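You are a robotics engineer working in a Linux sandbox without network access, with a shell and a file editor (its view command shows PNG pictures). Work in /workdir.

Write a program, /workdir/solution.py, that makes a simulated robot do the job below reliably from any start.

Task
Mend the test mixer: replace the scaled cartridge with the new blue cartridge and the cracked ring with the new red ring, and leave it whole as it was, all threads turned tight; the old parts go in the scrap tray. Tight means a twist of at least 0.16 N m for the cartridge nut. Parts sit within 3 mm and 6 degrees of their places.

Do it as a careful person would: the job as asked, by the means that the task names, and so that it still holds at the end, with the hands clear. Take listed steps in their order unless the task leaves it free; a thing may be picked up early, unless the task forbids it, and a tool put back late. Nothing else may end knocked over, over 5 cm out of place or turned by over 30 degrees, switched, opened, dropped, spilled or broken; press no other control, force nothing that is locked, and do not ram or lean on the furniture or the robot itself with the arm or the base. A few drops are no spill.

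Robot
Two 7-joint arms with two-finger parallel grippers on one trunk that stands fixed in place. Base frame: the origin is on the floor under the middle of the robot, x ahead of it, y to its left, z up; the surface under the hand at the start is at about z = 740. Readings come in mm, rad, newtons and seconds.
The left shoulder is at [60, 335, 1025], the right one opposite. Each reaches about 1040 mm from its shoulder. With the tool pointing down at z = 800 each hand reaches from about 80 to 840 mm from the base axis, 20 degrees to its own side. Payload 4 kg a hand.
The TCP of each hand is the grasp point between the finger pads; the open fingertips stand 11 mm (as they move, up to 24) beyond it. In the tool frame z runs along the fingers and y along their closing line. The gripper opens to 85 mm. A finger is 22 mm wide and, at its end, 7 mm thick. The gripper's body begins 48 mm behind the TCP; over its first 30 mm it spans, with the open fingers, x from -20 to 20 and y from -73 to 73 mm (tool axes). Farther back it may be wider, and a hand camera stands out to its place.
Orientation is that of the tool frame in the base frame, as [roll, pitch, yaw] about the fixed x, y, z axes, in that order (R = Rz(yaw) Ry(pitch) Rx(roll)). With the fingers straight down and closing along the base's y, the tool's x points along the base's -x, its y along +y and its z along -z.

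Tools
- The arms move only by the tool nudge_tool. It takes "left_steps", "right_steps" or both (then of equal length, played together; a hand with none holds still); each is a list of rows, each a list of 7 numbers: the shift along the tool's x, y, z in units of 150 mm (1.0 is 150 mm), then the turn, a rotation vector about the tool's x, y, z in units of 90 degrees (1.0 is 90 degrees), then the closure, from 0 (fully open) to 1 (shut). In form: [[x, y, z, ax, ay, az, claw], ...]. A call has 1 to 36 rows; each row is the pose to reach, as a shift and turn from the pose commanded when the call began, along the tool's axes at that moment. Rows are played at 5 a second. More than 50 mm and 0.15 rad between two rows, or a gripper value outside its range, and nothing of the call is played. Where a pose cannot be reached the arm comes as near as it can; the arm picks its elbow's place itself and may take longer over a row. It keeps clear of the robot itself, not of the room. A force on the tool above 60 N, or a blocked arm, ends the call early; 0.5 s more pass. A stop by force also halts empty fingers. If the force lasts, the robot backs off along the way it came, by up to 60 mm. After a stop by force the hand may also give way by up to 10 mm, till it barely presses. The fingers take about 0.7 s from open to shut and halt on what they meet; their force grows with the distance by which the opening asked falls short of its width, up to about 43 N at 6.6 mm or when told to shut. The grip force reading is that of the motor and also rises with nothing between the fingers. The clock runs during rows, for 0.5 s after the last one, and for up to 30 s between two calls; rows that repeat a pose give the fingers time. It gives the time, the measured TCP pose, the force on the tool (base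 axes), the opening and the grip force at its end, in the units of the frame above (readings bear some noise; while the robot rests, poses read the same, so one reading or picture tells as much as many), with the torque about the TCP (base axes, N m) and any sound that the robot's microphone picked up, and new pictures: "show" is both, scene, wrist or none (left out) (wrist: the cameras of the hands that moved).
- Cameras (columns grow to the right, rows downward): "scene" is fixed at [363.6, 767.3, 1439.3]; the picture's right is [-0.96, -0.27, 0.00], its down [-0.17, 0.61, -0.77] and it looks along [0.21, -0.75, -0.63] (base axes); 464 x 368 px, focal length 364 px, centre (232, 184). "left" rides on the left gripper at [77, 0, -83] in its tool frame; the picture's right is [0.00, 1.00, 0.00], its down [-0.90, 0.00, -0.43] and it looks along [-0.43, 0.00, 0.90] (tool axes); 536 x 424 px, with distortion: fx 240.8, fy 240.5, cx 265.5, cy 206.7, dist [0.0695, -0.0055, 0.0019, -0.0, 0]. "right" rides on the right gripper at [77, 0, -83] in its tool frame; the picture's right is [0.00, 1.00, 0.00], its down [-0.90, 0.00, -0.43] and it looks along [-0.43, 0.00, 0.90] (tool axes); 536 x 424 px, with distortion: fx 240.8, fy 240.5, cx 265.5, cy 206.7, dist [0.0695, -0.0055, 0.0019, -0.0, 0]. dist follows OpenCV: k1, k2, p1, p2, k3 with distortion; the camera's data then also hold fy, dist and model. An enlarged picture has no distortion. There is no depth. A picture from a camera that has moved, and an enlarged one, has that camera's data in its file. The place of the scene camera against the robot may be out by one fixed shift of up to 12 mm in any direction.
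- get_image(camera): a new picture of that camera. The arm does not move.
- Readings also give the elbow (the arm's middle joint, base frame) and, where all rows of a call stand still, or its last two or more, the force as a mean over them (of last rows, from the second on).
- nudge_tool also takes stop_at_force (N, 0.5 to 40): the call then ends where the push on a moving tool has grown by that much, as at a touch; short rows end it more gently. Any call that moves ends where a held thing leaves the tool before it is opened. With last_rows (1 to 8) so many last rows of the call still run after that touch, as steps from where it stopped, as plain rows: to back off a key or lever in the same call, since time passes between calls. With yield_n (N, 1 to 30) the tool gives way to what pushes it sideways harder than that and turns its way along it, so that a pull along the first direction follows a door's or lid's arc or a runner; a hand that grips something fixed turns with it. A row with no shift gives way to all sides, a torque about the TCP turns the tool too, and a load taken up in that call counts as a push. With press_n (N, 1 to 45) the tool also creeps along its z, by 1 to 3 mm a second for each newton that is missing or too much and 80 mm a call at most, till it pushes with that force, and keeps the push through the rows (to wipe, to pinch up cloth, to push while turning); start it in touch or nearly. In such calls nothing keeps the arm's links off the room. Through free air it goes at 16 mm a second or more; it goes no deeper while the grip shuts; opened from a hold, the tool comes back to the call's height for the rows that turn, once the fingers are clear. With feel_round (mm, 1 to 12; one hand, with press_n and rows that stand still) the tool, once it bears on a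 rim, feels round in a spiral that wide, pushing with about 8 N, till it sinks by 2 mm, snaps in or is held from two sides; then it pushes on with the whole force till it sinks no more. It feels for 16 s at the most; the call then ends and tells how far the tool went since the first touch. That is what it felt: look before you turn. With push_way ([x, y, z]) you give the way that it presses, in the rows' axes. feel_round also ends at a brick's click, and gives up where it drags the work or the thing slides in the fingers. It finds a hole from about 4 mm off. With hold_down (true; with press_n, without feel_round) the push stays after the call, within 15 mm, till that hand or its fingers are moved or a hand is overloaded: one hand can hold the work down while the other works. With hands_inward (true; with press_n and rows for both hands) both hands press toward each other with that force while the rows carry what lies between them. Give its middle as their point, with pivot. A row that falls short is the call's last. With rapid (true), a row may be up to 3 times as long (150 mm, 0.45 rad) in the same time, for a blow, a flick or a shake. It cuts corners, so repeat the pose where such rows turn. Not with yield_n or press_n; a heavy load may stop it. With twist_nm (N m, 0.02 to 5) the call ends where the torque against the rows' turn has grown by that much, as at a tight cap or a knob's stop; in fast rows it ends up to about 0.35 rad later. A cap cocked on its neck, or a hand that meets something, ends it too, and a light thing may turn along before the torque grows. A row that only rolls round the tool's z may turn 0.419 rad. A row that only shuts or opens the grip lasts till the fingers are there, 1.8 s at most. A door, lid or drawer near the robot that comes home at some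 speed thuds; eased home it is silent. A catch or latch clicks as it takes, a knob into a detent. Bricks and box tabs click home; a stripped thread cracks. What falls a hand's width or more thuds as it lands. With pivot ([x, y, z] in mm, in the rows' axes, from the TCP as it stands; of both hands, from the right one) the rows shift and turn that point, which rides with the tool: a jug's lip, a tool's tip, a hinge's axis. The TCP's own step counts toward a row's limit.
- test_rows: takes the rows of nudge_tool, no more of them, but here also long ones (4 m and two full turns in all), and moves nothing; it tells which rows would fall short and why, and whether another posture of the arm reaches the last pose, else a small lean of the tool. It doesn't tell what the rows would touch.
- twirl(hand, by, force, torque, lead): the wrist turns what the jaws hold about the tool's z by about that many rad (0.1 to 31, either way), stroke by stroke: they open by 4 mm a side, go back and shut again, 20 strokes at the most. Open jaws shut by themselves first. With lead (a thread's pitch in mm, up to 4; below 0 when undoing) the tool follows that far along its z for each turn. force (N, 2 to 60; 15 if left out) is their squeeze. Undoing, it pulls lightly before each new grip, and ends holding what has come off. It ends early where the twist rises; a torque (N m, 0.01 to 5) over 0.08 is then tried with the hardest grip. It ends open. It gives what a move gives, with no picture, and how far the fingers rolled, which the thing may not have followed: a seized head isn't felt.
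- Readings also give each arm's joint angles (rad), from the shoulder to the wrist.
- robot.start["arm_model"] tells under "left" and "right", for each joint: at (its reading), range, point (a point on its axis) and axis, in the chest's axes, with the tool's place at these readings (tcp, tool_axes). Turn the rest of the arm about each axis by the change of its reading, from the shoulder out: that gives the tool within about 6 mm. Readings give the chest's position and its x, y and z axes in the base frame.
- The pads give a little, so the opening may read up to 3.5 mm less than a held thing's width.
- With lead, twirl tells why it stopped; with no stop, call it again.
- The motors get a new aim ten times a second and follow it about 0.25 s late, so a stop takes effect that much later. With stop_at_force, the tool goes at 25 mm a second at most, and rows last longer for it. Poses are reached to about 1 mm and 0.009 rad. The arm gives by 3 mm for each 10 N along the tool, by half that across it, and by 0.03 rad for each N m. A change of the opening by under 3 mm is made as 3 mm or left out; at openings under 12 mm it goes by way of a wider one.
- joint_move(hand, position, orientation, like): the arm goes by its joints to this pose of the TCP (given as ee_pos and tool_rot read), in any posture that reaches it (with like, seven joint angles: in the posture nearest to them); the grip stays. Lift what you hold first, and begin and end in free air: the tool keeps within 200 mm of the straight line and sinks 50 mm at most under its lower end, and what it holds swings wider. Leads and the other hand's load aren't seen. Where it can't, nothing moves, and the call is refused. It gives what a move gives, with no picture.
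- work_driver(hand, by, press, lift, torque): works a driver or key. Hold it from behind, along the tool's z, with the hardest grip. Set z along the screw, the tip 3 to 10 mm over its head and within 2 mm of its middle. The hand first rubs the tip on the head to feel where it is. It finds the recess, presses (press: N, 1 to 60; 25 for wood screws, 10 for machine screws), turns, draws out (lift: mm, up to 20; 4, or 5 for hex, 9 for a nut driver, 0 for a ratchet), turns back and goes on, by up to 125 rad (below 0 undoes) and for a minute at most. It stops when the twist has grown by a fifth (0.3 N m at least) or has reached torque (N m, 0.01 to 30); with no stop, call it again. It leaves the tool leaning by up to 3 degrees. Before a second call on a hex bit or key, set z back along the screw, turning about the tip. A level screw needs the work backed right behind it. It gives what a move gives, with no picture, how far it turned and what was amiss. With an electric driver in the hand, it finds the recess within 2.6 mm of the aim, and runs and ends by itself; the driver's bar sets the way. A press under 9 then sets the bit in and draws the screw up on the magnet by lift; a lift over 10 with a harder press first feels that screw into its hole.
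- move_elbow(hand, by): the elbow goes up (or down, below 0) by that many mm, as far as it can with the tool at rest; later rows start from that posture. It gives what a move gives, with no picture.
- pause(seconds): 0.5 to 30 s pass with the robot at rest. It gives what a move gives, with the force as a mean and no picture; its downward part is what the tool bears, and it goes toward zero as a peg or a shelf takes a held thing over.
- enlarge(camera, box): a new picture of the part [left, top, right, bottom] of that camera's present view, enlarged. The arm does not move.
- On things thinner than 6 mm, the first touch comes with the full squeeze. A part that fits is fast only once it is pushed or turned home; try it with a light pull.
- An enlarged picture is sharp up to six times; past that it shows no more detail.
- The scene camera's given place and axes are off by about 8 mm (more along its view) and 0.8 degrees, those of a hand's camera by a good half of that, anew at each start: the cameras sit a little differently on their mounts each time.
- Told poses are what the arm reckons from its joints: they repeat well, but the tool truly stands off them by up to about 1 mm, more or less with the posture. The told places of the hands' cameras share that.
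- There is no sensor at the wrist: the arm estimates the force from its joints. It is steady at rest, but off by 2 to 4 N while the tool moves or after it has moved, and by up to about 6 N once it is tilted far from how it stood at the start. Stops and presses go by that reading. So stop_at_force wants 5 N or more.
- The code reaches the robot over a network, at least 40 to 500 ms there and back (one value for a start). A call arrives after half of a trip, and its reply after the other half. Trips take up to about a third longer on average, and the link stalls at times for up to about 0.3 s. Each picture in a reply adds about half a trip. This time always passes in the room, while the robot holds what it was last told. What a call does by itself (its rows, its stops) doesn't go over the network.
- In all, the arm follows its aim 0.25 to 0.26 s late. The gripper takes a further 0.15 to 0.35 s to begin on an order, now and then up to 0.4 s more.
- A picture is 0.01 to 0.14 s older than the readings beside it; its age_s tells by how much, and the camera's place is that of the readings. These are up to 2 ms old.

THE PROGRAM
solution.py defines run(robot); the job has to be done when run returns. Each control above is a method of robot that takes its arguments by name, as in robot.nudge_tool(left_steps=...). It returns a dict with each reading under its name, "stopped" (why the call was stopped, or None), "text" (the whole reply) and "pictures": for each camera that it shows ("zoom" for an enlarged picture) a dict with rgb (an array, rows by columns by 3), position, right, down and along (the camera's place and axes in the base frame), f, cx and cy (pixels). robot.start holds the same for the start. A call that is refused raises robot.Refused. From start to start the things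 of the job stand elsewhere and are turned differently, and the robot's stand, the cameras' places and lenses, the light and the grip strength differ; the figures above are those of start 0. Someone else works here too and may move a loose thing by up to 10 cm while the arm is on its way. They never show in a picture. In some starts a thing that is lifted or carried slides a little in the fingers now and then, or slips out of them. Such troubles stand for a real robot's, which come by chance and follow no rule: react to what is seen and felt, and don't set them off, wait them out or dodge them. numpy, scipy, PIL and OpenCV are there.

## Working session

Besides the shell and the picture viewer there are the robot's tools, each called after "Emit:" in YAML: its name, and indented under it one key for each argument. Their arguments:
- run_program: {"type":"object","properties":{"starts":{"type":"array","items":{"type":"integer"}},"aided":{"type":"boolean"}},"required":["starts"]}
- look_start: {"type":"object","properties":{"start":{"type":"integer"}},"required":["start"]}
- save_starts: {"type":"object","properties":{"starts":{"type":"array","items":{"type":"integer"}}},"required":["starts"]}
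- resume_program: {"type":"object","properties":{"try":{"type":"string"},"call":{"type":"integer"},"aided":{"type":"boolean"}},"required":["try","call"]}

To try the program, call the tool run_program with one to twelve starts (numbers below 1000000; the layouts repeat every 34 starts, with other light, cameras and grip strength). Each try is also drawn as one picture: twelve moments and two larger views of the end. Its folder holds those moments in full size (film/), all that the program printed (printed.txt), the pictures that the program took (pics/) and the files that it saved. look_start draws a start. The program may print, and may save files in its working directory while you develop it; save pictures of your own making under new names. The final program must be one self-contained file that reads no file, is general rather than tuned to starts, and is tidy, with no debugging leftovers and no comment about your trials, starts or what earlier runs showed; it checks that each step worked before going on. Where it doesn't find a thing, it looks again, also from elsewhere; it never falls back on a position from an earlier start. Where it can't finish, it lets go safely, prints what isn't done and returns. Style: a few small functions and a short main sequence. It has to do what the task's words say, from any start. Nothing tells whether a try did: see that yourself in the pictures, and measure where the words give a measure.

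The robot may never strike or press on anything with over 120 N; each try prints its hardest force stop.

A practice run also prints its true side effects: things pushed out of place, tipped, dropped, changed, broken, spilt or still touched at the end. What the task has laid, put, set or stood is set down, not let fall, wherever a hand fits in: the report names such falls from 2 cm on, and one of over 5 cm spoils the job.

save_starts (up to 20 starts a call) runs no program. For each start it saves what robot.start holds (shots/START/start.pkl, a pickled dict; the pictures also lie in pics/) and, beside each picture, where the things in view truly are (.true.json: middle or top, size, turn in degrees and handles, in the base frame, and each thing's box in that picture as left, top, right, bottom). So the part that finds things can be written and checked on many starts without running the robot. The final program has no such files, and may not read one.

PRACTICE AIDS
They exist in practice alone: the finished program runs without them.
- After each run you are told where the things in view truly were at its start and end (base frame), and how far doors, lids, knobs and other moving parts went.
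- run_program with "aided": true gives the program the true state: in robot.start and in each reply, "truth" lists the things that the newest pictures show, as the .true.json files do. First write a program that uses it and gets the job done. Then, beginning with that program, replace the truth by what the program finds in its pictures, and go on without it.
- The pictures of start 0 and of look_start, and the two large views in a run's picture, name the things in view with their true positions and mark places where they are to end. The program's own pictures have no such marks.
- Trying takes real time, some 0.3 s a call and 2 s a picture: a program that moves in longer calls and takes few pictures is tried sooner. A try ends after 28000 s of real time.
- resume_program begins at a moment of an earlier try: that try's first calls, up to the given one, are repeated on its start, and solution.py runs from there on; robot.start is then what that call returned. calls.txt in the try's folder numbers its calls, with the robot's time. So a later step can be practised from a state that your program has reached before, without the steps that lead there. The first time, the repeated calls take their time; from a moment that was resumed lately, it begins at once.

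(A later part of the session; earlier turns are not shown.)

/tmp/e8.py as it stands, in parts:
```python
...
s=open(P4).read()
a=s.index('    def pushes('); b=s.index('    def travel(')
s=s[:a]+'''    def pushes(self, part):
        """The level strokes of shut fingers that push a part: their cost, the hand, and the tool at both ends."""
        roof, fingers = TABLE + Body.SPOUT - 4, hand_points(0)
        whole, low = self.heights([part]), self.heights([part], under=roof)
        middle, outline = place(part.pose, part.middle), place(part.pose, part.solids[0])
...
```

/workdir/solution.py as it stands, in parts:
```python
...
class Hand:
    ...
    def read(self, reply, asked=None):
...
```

View /tmp/a.png

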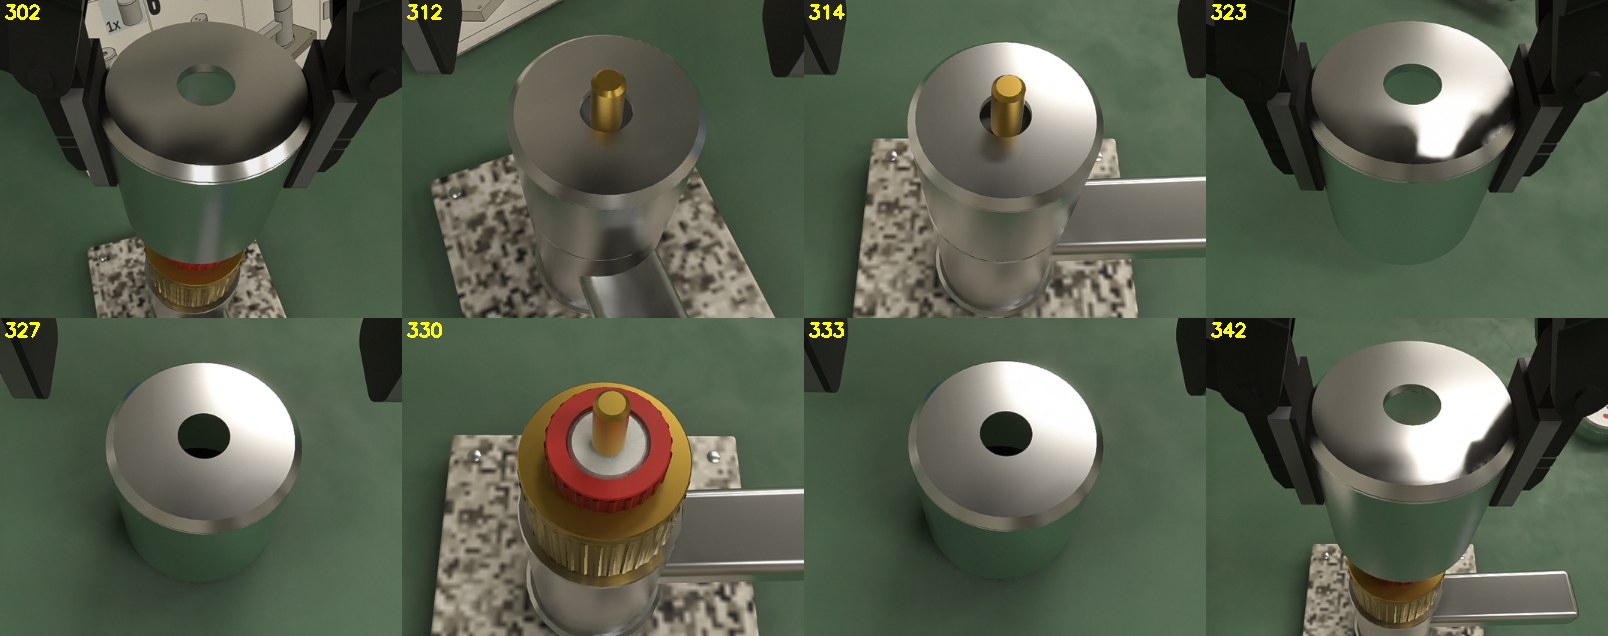

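Emit:
run_program:
  starts: [154,155,156,157,158,159,160,161,162,163]

```text
start 154: the program ran to its end; ended at 867 s after 381 calls; force stops 0; side effects: none; picture: runs/044_start154/film.png
truly, at the start (base frame, mm): blue cartridge middle [568.0, -150.0, 774.0], turned -135.0 degrees; red ring middle [446.0, -174.0, 745.0], turned -30.0 degrees; tap shroud middle [680.0, -100.0, 878.0], turned -90.0 degrees; mixer lever middle [646.0, -100.0, 916.0], turned -90.0 degrees; scrap tray top [579.0, 192.0, 744.0], turned -111.0 degrees
truly, at the end (base frame, mm): blue cartridge middle [680.0, -100.0, 886.0], turned 119.0 degrees; red ring middle [680.0, -99.0, 895.0], turned -16.0 degrees; tap shroud middle [680.0, -100.0, 878.0], turned -74.0 degrees; mixer lever middle [646.0, -100.0, 916.0], turned -90.0 degrees; scaled cartridge middle [594.0, 236.0, 777.0], turned -16.0 degrees; cracked ring middle [579.0, 190.0, 749.0], turned -165.0 degrees; scrap tray top [587.0, 213.0, 744.0], turned -107.0 degrees; scrap tray middle [587.0, 213.0, 757.0], turned -107.0 degrees
Trouble: the lever slipped out of the fingers.
Trouble: the cracked ring can't be brought to its place in this grip.
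Trouble: the fingers missed the red ring, or caught more.
The mixer is mended.

start 155: the program ran to its end; ended at 603 s after 286 calls; force stops 0; side effects: none; picture: runs/044_start155/film.png
truly, at the start (base frame, mm): blue cartridge middle [551.0, -28.0, 774.0], turned 103.0 degrees; red ring middle [662.0, -405.0, 745.0], turned 161.0 degrees; tap shroud middle [680.0, -50.0, 878.0], turned -90.0 degrees; mixer lever middle [645.0, -50.0, 916.0], turned -90.0 degrees; scrap tray top [537.0, 197.0, 744.0], turned -115.0 degrees; scrap tray middle [537.0, 197.0, 757.0], turned -115.0 degrees
truly, at the end (base frame, mm): blue cartridge middle [680.0, -50.0, 886.0], turned 112.0 degrees; red ring middle [681.0, -50.0, 895.0], turned -168.0 degrees; mixer lever middle [646.0, -50.0, 916.0], turned -91.0 degrees; scaled cartridge middle [544.0, 220.0, 777.0], turned -161.0 degrees; cracked ring middle [523.0, 175.0, 749.0], turned -166.0 degrees; scrap tray top [537.0, 197.0, 744.0], turned -115.0 degrees; scrap tray middle [537.0, 197.0, 757.0], turned -115.0 degrees
The mixer is mended.

start 156: the program ran to its end; ended at 627 s after 288 calls; force stops 0; side effects: none; picture: runs/044_start156/film.png
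truly, at the start (base frame, mm): blue cartridge middle [768.0, -37.0, 774.0], turned -50.0 degrees; red ring middle [632.0, -222.0, 745.0], turned -31.0 degrees; tap shroud middle [630.0, 0.0, 878.0], turned -90.0 degrees; mixer lever middle [595.0, 0.0, 916.0], turned -90.0 degrees; scrap tray top [531.0, 217.0, 744.0], turned -98.0 degrees; scrap tray middle [531.0, 217.0, 757.0], turned -98.0 degrees
truly, at the end (base frame, mm): red ring middle [630.0, 1.0, 895.0], turned -17.0 degrees; tap shroud middle [630.0, 0.0, 878.0], turned -101.0 degrees; mixer lever middle [596.0, 0.0, 916.0], turned -89.0 degrees; scaled cartridge middle [525.0, 191.0, 777.0], turned -29.0 degrees; cracked ring middle [532.0, 241.0, 749.0], turned -45.0 degrees; scrap tray top [531.0, 217.0, 744.0], turned -98.0 degrees; scrap tray middle [531.0, 217.0, 757.0], turned -98.0 degrees
The mixer is mended.

start 157: the program ran to its end; ended at 666 s after 289 calls; force stops 0; side effects: none; picture: runs/044_start157/film.png
truly, at the start (base frame, mm): blue cartridge middle [645.0, 43.0, 774.0], turned -137.0 degrees; red ring middle [616.0, -182.0, 745.0], turned 28.0 degrees; tap shroud middle [630.0, -50.0, 878.0], turned -90.0 degrees; mixer lever middle [596.0, -50.0, 916.0], turned -90.0 degrees; scrap tray top [581.0, 211.0, 744.0], turned -67.0 degrees
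truly, at the end (base frame, mm): blue cartridge middle [630.0, -50.0, 886.0], turned -64.0 degrees; red ring middle [631.0, -50.0, 895.0], turned 59.0 degrees; tap shroud middle [630.0, -50.0, 878.0], turned -94.0 degrees; mixer lever middle [596.0, -50.0, 916.0], turned -89.0 degrees; scaled cartridge middle [588.0, 185.0, 777.0], turned 15.0 degrees; cracked ring middle [568.0, 231.0, 749.0], turned 0.0 degrees; scrap tray top [582.0, 211.0, 744.0], turned -67.0 degrees; scrap tray middle [582.0, 211.0, 757.0], turned -67.0 degrees
The mixer is mended.

start 158: the program ran to its end; ended at 624 s after 289 calls; force stops 0; side effects: none; picture: runs/044_start158/film.png
truly, at the start (base frame, mm): blue cartridge middle [603.0, -347.0, 774.0], turned -63.0 degrees; red ring middle [700.0, -325.0, 745.0], turned 175.0 degrees; tap shroud middle [680.0, -100.0, 878.0], turned -90.0 degrees; mixer lever middle [646.0, -100.0, 916.0], turned -90.0 degrees; scrap tray top [590.0, 233.0, 744.0], turned -54.0 degrees; scrap tray middle [590.0, 233.0, 757.0], turned -54.0 degrees
truly, at the end (base frame, mm): blue cartridge middle [680.0, -100.0, 886.0], turned -37.0 degrees; red ring middle [680.0, -100.0, 895.0], turned -153.0 degrees; tap shroud middle [680.0, -100.0, 878.0], turned -76.0 degrees; mixer lever middle [646.0, -100.0, 916.0], turned -90.0 degrees; scaled cartridge middle [601.0, 212.0, 777.0], turned 30.0 degrees; cracked ring middle [572.0, 253.0, 749.0], turned 33.0 degrees; scrap tray top [590.0, 233.0, 744.0], turned -54.0 degrees; scrap tray middle [590.0, 233.0, 757.0], turned -54.0 degrees
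The mixer is mended.

start 159: the program ran to its end; ended at 755 s after 295 calls; force stops 0; side effects: none; picture: runs/044_start159/film.png
truly, at the start (base frame, mm): blue cartridge middle [673.0, -333.0, 774.0], turned -119.0 degrees; red ring middle [554.0, -184.0, 745.0], turned -5.0 degrees; tap shroud middle [680.0, -100.0, 878.0], turned -90.0 degrees; mixer lever middle [646.0, -100.0, 916.0], turned -90.0 degrees; scrap tray top [587.0, 150.0, 744.0], turned -87.0 degrees; scrap tray middle [587.0, 150.0, 757.0], turned -87.0 degrees
truly, at the end (base frame, mm): blue cartridge middle [680.0, -100.0, 886.0], turned -105.0 degrees; red ring middle [681.0, -100.0, 895.0], turned 59.0 degrees; tap shroud middle [680.0, -100.0, 878.0], turned -74.0 degrees; mixer lever middle [646.0, -100.0, 916.0], turned -89.0 degrees; scaled cartridge middle [582.0, 175.0, 777.0], turned -164.0 degrees; cracked ring middle [586.0, 126.0, 749.0], turned -136.0 degrees; scrap tray top [587.0, 150.0, 744.0], turned -87.0 degrees; scrap tray middle [587.0, 150.0, 757.0], turned -87.0 degrees
The mixer is mended.

start 160: the program ran to its end; ended at 893 s after 367 calls; force stops 0; side effects: none; picture: runs/044_start160/film.png
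truly, at the start (base frame, mm): blue cartridge middle [687.0, -232.0, 774.0], turned -118.0 degrees; red ring middle [600.0, -238.0, 745.0], turned 52.0 degrees; tap shroud middle [680.0, -100.0, 878.0], turned -90.0 degrees; mixer lever middle [646.0, -100.0, 916.0], turned -90.0 degrees; scrap tray top [613.0, 229.0, 744.0], turned -121.0 degrees
truly, at the end (base frame, mm): blue cartridge middle [680.0, -100.0, 886.0], turned -105.0 degrees; red ring middle [680.0, -100.0, 895.0], turned 67.0 degrees; tap shroud middle [680.0, -100.0, 878.0], turned -72.0 degrees; mixer lever middle [646.0, -99.0, 916.0], turned -91.0 degrees; scaled cartridge middle [624.0, 250.0, 777.0], turned -31.0 degrees; cracked ring middle [600.0, 207.0, 749.0], turned -149.0 degrees; scrap tray top [613.0, 229.0, 744.0], turned -121.0 degrees; scrap tray middle [613.0, 229.0, 757.0], turned -121.0 degrees
Trouble: the lever slipped out of the fingers.
Trouble: the lever slipped out of the fingers.
Trouble: the cartridge nut slipped out of the fingers.
The mixer is mended.

start 161: the program ran to its end; ended at 739 s after 287 calls; force stops 0; side effects: none; picture: runs/044_start161/film.png
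truly, at the start (base frame, mm): blue cartridge middle [529.0, -201.0, 774.0], turned -117.0 degrees; red ring middle [617.0, -329.0, 745.0], turned -27.0 degrees; tap shroud middle [630.0, 0.0, 878.0], turned -90.0 degrees; mixer lever middle [595.0, 0.0, 916.0], turned -90.0 degrees; scrap tray top [560.0, 323.0, 744.0], turned -125.0 degrees; scrap tray middle [560.0, 323.0, 757.0], turned -125.0 degrees
truly, at the end (base frame, mm): blue cartridge middle [630.0, 1.0, 886.0], turned -113.0 degrees; red ring middle [630.0, 1.0, 895.0], turned -1.0 degrees; tap shroud middle [630.0, 0.0, 878.0], turned -81.0 degrees; mixer lever middle [596.0, -1.0, 916.0], turned -88.0 degrees; scaled cartridge middle [573.0, 343.0, 777.0], turned -62.0 degrees; cracked ring middle [543.0, 301.0, 749.0], turned -62.0 degrees; scrap tray top [560.0, 323.0, 744.0], turned -125.0 degrees; scrap tray middle [560.0, 323.0, 757.0], turned -125.0 degrees
The mixer is mended.

start 162: the program ran to its end; ended at 604 s after 295 calls; force stops 0; side effects: none; picture: runs/044_start162/film.png
truly, at the start (base frame, mm): blue cartridge middle [588.0, -178.0, 774.0], turned 39.0 degrees; red ring middle [619.0, -311.0, 745.0], turned 76.0 degrees; tap shroud middle [630.0, -50.0, 878.0], turned -90.0 degrees; mixer lever middle [595.0, -50.0, 916.0], turned -90.0 degrees; scrap tray top [647.0, 335.0, 744.0], turned -59.0 degrees
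truly, at the end (base frame, mm): blue cartridge middle [630.0, -50.0, 886.0], turned 84.0 degrees; red ring middle [630.0, -50.0, 895.0], turned 104.0 degrees; tap shroud middle [630.0, -50.0, 878.0], turned -71.0 degrees; mixer lever middle [596.0, -50.0, 916.0], turned -89.0 degrees; scaled cartridge middle [659.0, 312.0, 777.0], turned 30.0 degrees; cracked ring middle [634.0, 355.0, 749.0], turned 15.0 degrees; scrap tray top [648.0, 335.0, 744.0], turned -59.0 degrees; scrap tray middle [648.0, 335.0, 757.0], turned -59.0 degrees
The mixer is mended.

start 163: the program ran to its end; ended at 616 s after 286 calls; force stops 0; side effects: none; picture: runs/044_start163/film.png
truly, at the start (base frame, mm): blue cartridge middle [574.0, -161.0, 774.0], turned -59.0 degrees; red ring middle [642.0, -313.0, 745.0], turned -102.0 degrees; tap shroud middle [630.0, 50.0, 878.0], turned -90.0 degrees; mixer lever middle [595.0, 50.0, 916.0], turned -90.0 degrees; scrap tray top [645.0, 405.0, 744.0], turned -69.0 degrees
truly, at the end (base frame, mm): blue cartridge middle [630.0, 50.0, 886.0], turned -28.0 degrees; red ring middle [630.0, 50.0, 895.0], turned -71.0 degrees; tap shroud middle [630.0, 50.0, 878.0], turned -107.0 degrees; mixer lever middle [595.0, 50.0, 916.0], turned -90.0 degrees; scaled cartridge middle [637.0, 426.0, 777.0], turned 0.0 degrees; cracked ring middle [656.0, 378.0, 749.0], turned -16.0 degrees; scrap tray top [645.0, 405.0, 744.0], turned -69.0 degrees; scrap tray middle [645.0, 405.0, 757.0], turned -69.0 degrees
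The mixer is mended.
```

```bash
cd /workdir && python3 - <<'E'
import glob,cv2,numpy as np
def red_blue(f):
    im=cv2.imread(f).astype(int); b,g,r=im[...,0],im[...,1],im[...,2]
    return ((r>1.8*g)&(r>90)).mean(),((b>1.6*r)&(b>g)&(b>60)).mean(),((r>1.7*b)&(g>1.3*b)&(r>g)&(r>80)).mean()
cols=[]
for run in ('042_start136','042_start138','042_start139','043_start151','044_start155','044_start156'):
    fs=sorted(glob.glob(f'runs/{run}/pics/*_zoom.png'))[-24:]
    S=np.array([red_blue(f) for f in fs])
    blue=[f for f,s in zip(fs,S) if s[1]>0.02 and s[2]>0.005][:]
    ringed=[f for f,s in zip(fs,S) if 0.01<s[0]<0.12 and s[2]>0.05]
    end=cv2.imread(sorted(glob.glob(f'runs/{run}/film/*.png'))[-1])
    col=[]
    for im in (cv2.imread(blue[-1])[::-1,::-1] if blue else end*0,cv2.imread(ringed[-1])[::-1,::-1],end):
        im=cv2.resize(im,(300,238)).copy(); cv2.putText(im,run[-3:],(4,18),0,0.6,(0,255,255),2); col.append(im)
    cols.append(np.vstack(col))
cv2.imwrite('/tmp/a.png',np.hstack(cols))
E
```

```text
(no output)
```

View /tmp/a.png

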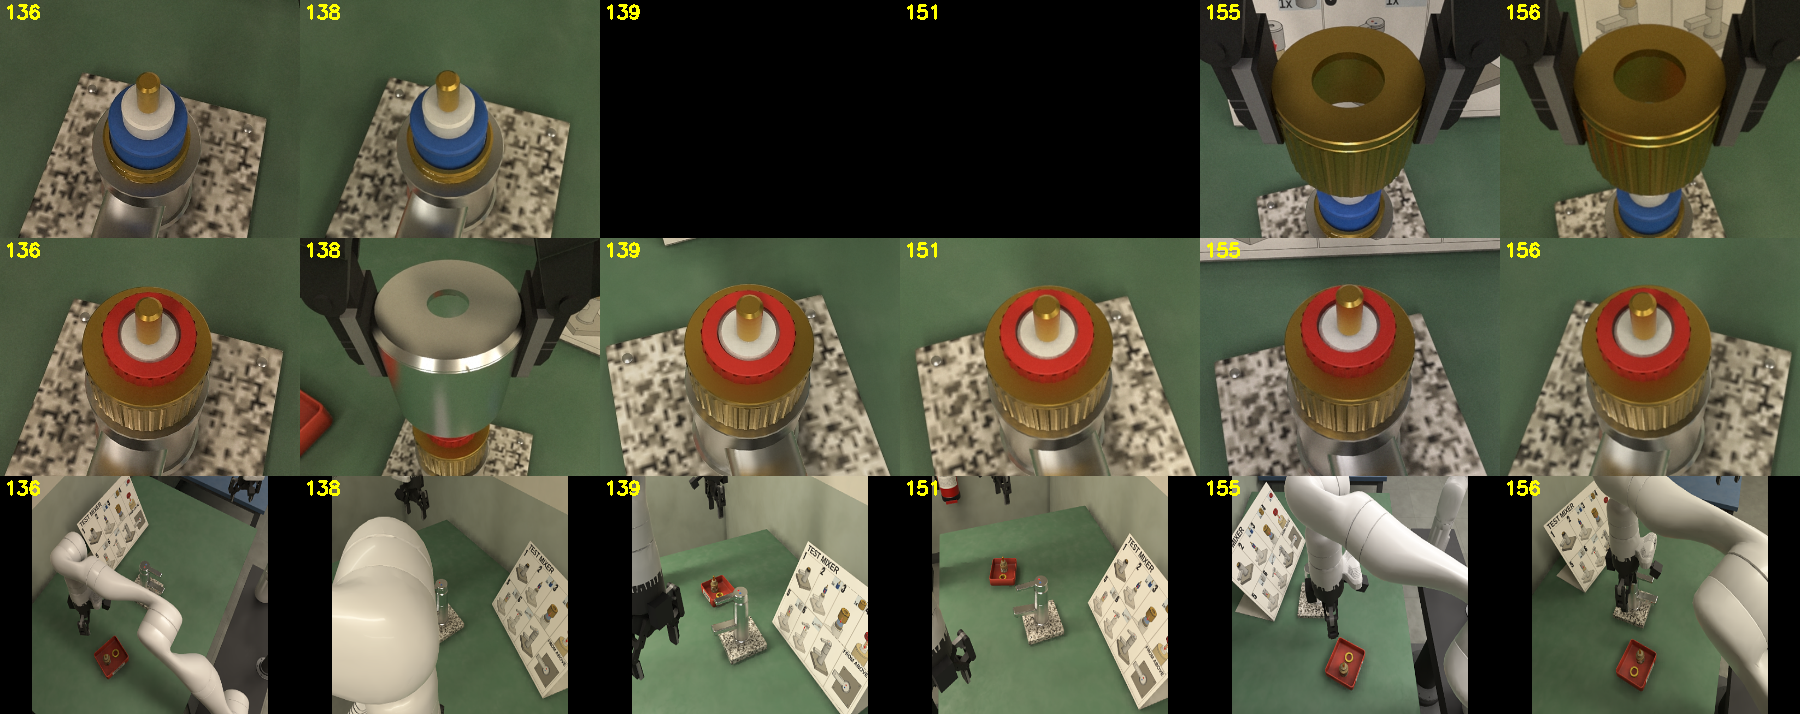

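View /workdir/runs/044_start154/film.png

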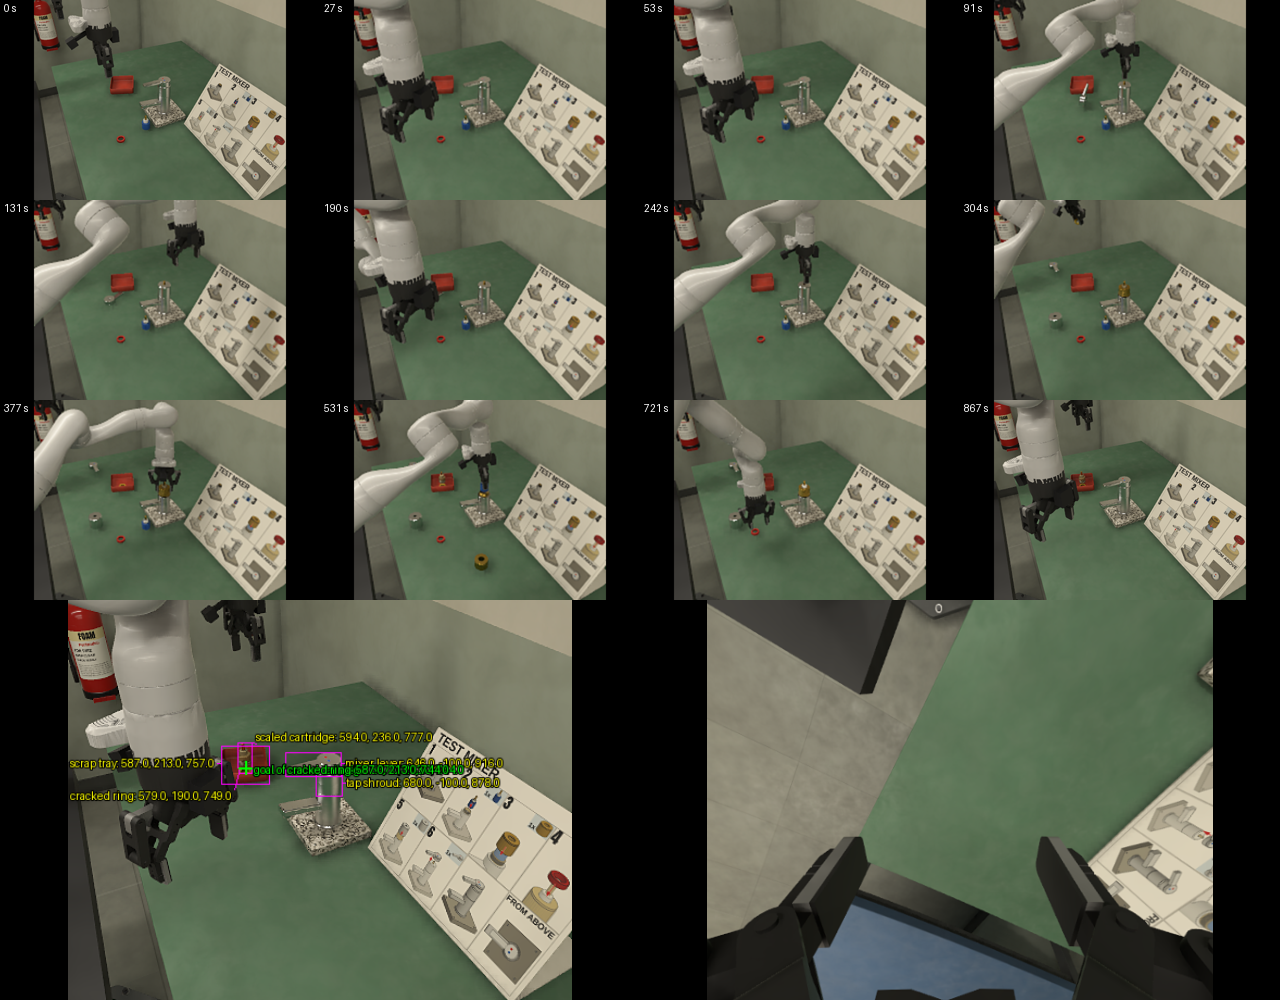

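```bash
cd /workdir && cmp solution.py dev/old/final_042.py && echo identical && wc -l solution.py && python3 -c "import ast;ast.parse(open('solution.py').read());print('parses')" && grep -nE "open\(|pickle|truth|np\.load|imread|imwrite" solution.py | head; grep -nE "^(import|from) " solution.py; sed -n '/^def run/,$p' solution.py
```

```text
identical
1348 solution.py
parses
6:import contextlib
7:import itertools
8:from collections import namedtuple
10:import cv2
11:import numpy as np
12:from scipy.optimize import least_squares
13:from scipy.spatial.distance import cdist
14:from scipy.spatial.transform import Rotation
def run(robot):
    bench = Bench(robot)
    steps = [("find everything", survey),
             ("take the lever off", take_off, bench.lever),
             ("take the shroud off", take_off, bench.shroud),
             ("put the cracked ring in the tray", scrap, bench.old_ring),
             ("take the nut off", take_off, bench.nut),
             ("put the scaled cartridge in the tray", scrap, bench.old_cartridge),
             ("fit the blue cartridge", fit, bench.new_cartridge, bench.body),
             ("screw the nut tight", fit, bench.nut, bench.new_cartridge),
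             ("fit the red ring", fit, bench.new_ring, bench.nut),
             ("fit the shroud", fit, bench.shroud, ringed_nut()),
             ("fit the lever", fit, bench.lever, bench.shroud),
             ("see that the old parts are in the tray", check_tray)]
    while steps and attempt(robot, bench, start_step, *steps[0][1:]):
        steps.pop(0)
    attempt(robot, bench, empty_hands)
    for hand in bench.hands:
        attempt(robot, bench, withdraw, hand)
    print("Not done: " + "; ".join(step[0] for step in steps) if steps else "The mixer is mended.")
```

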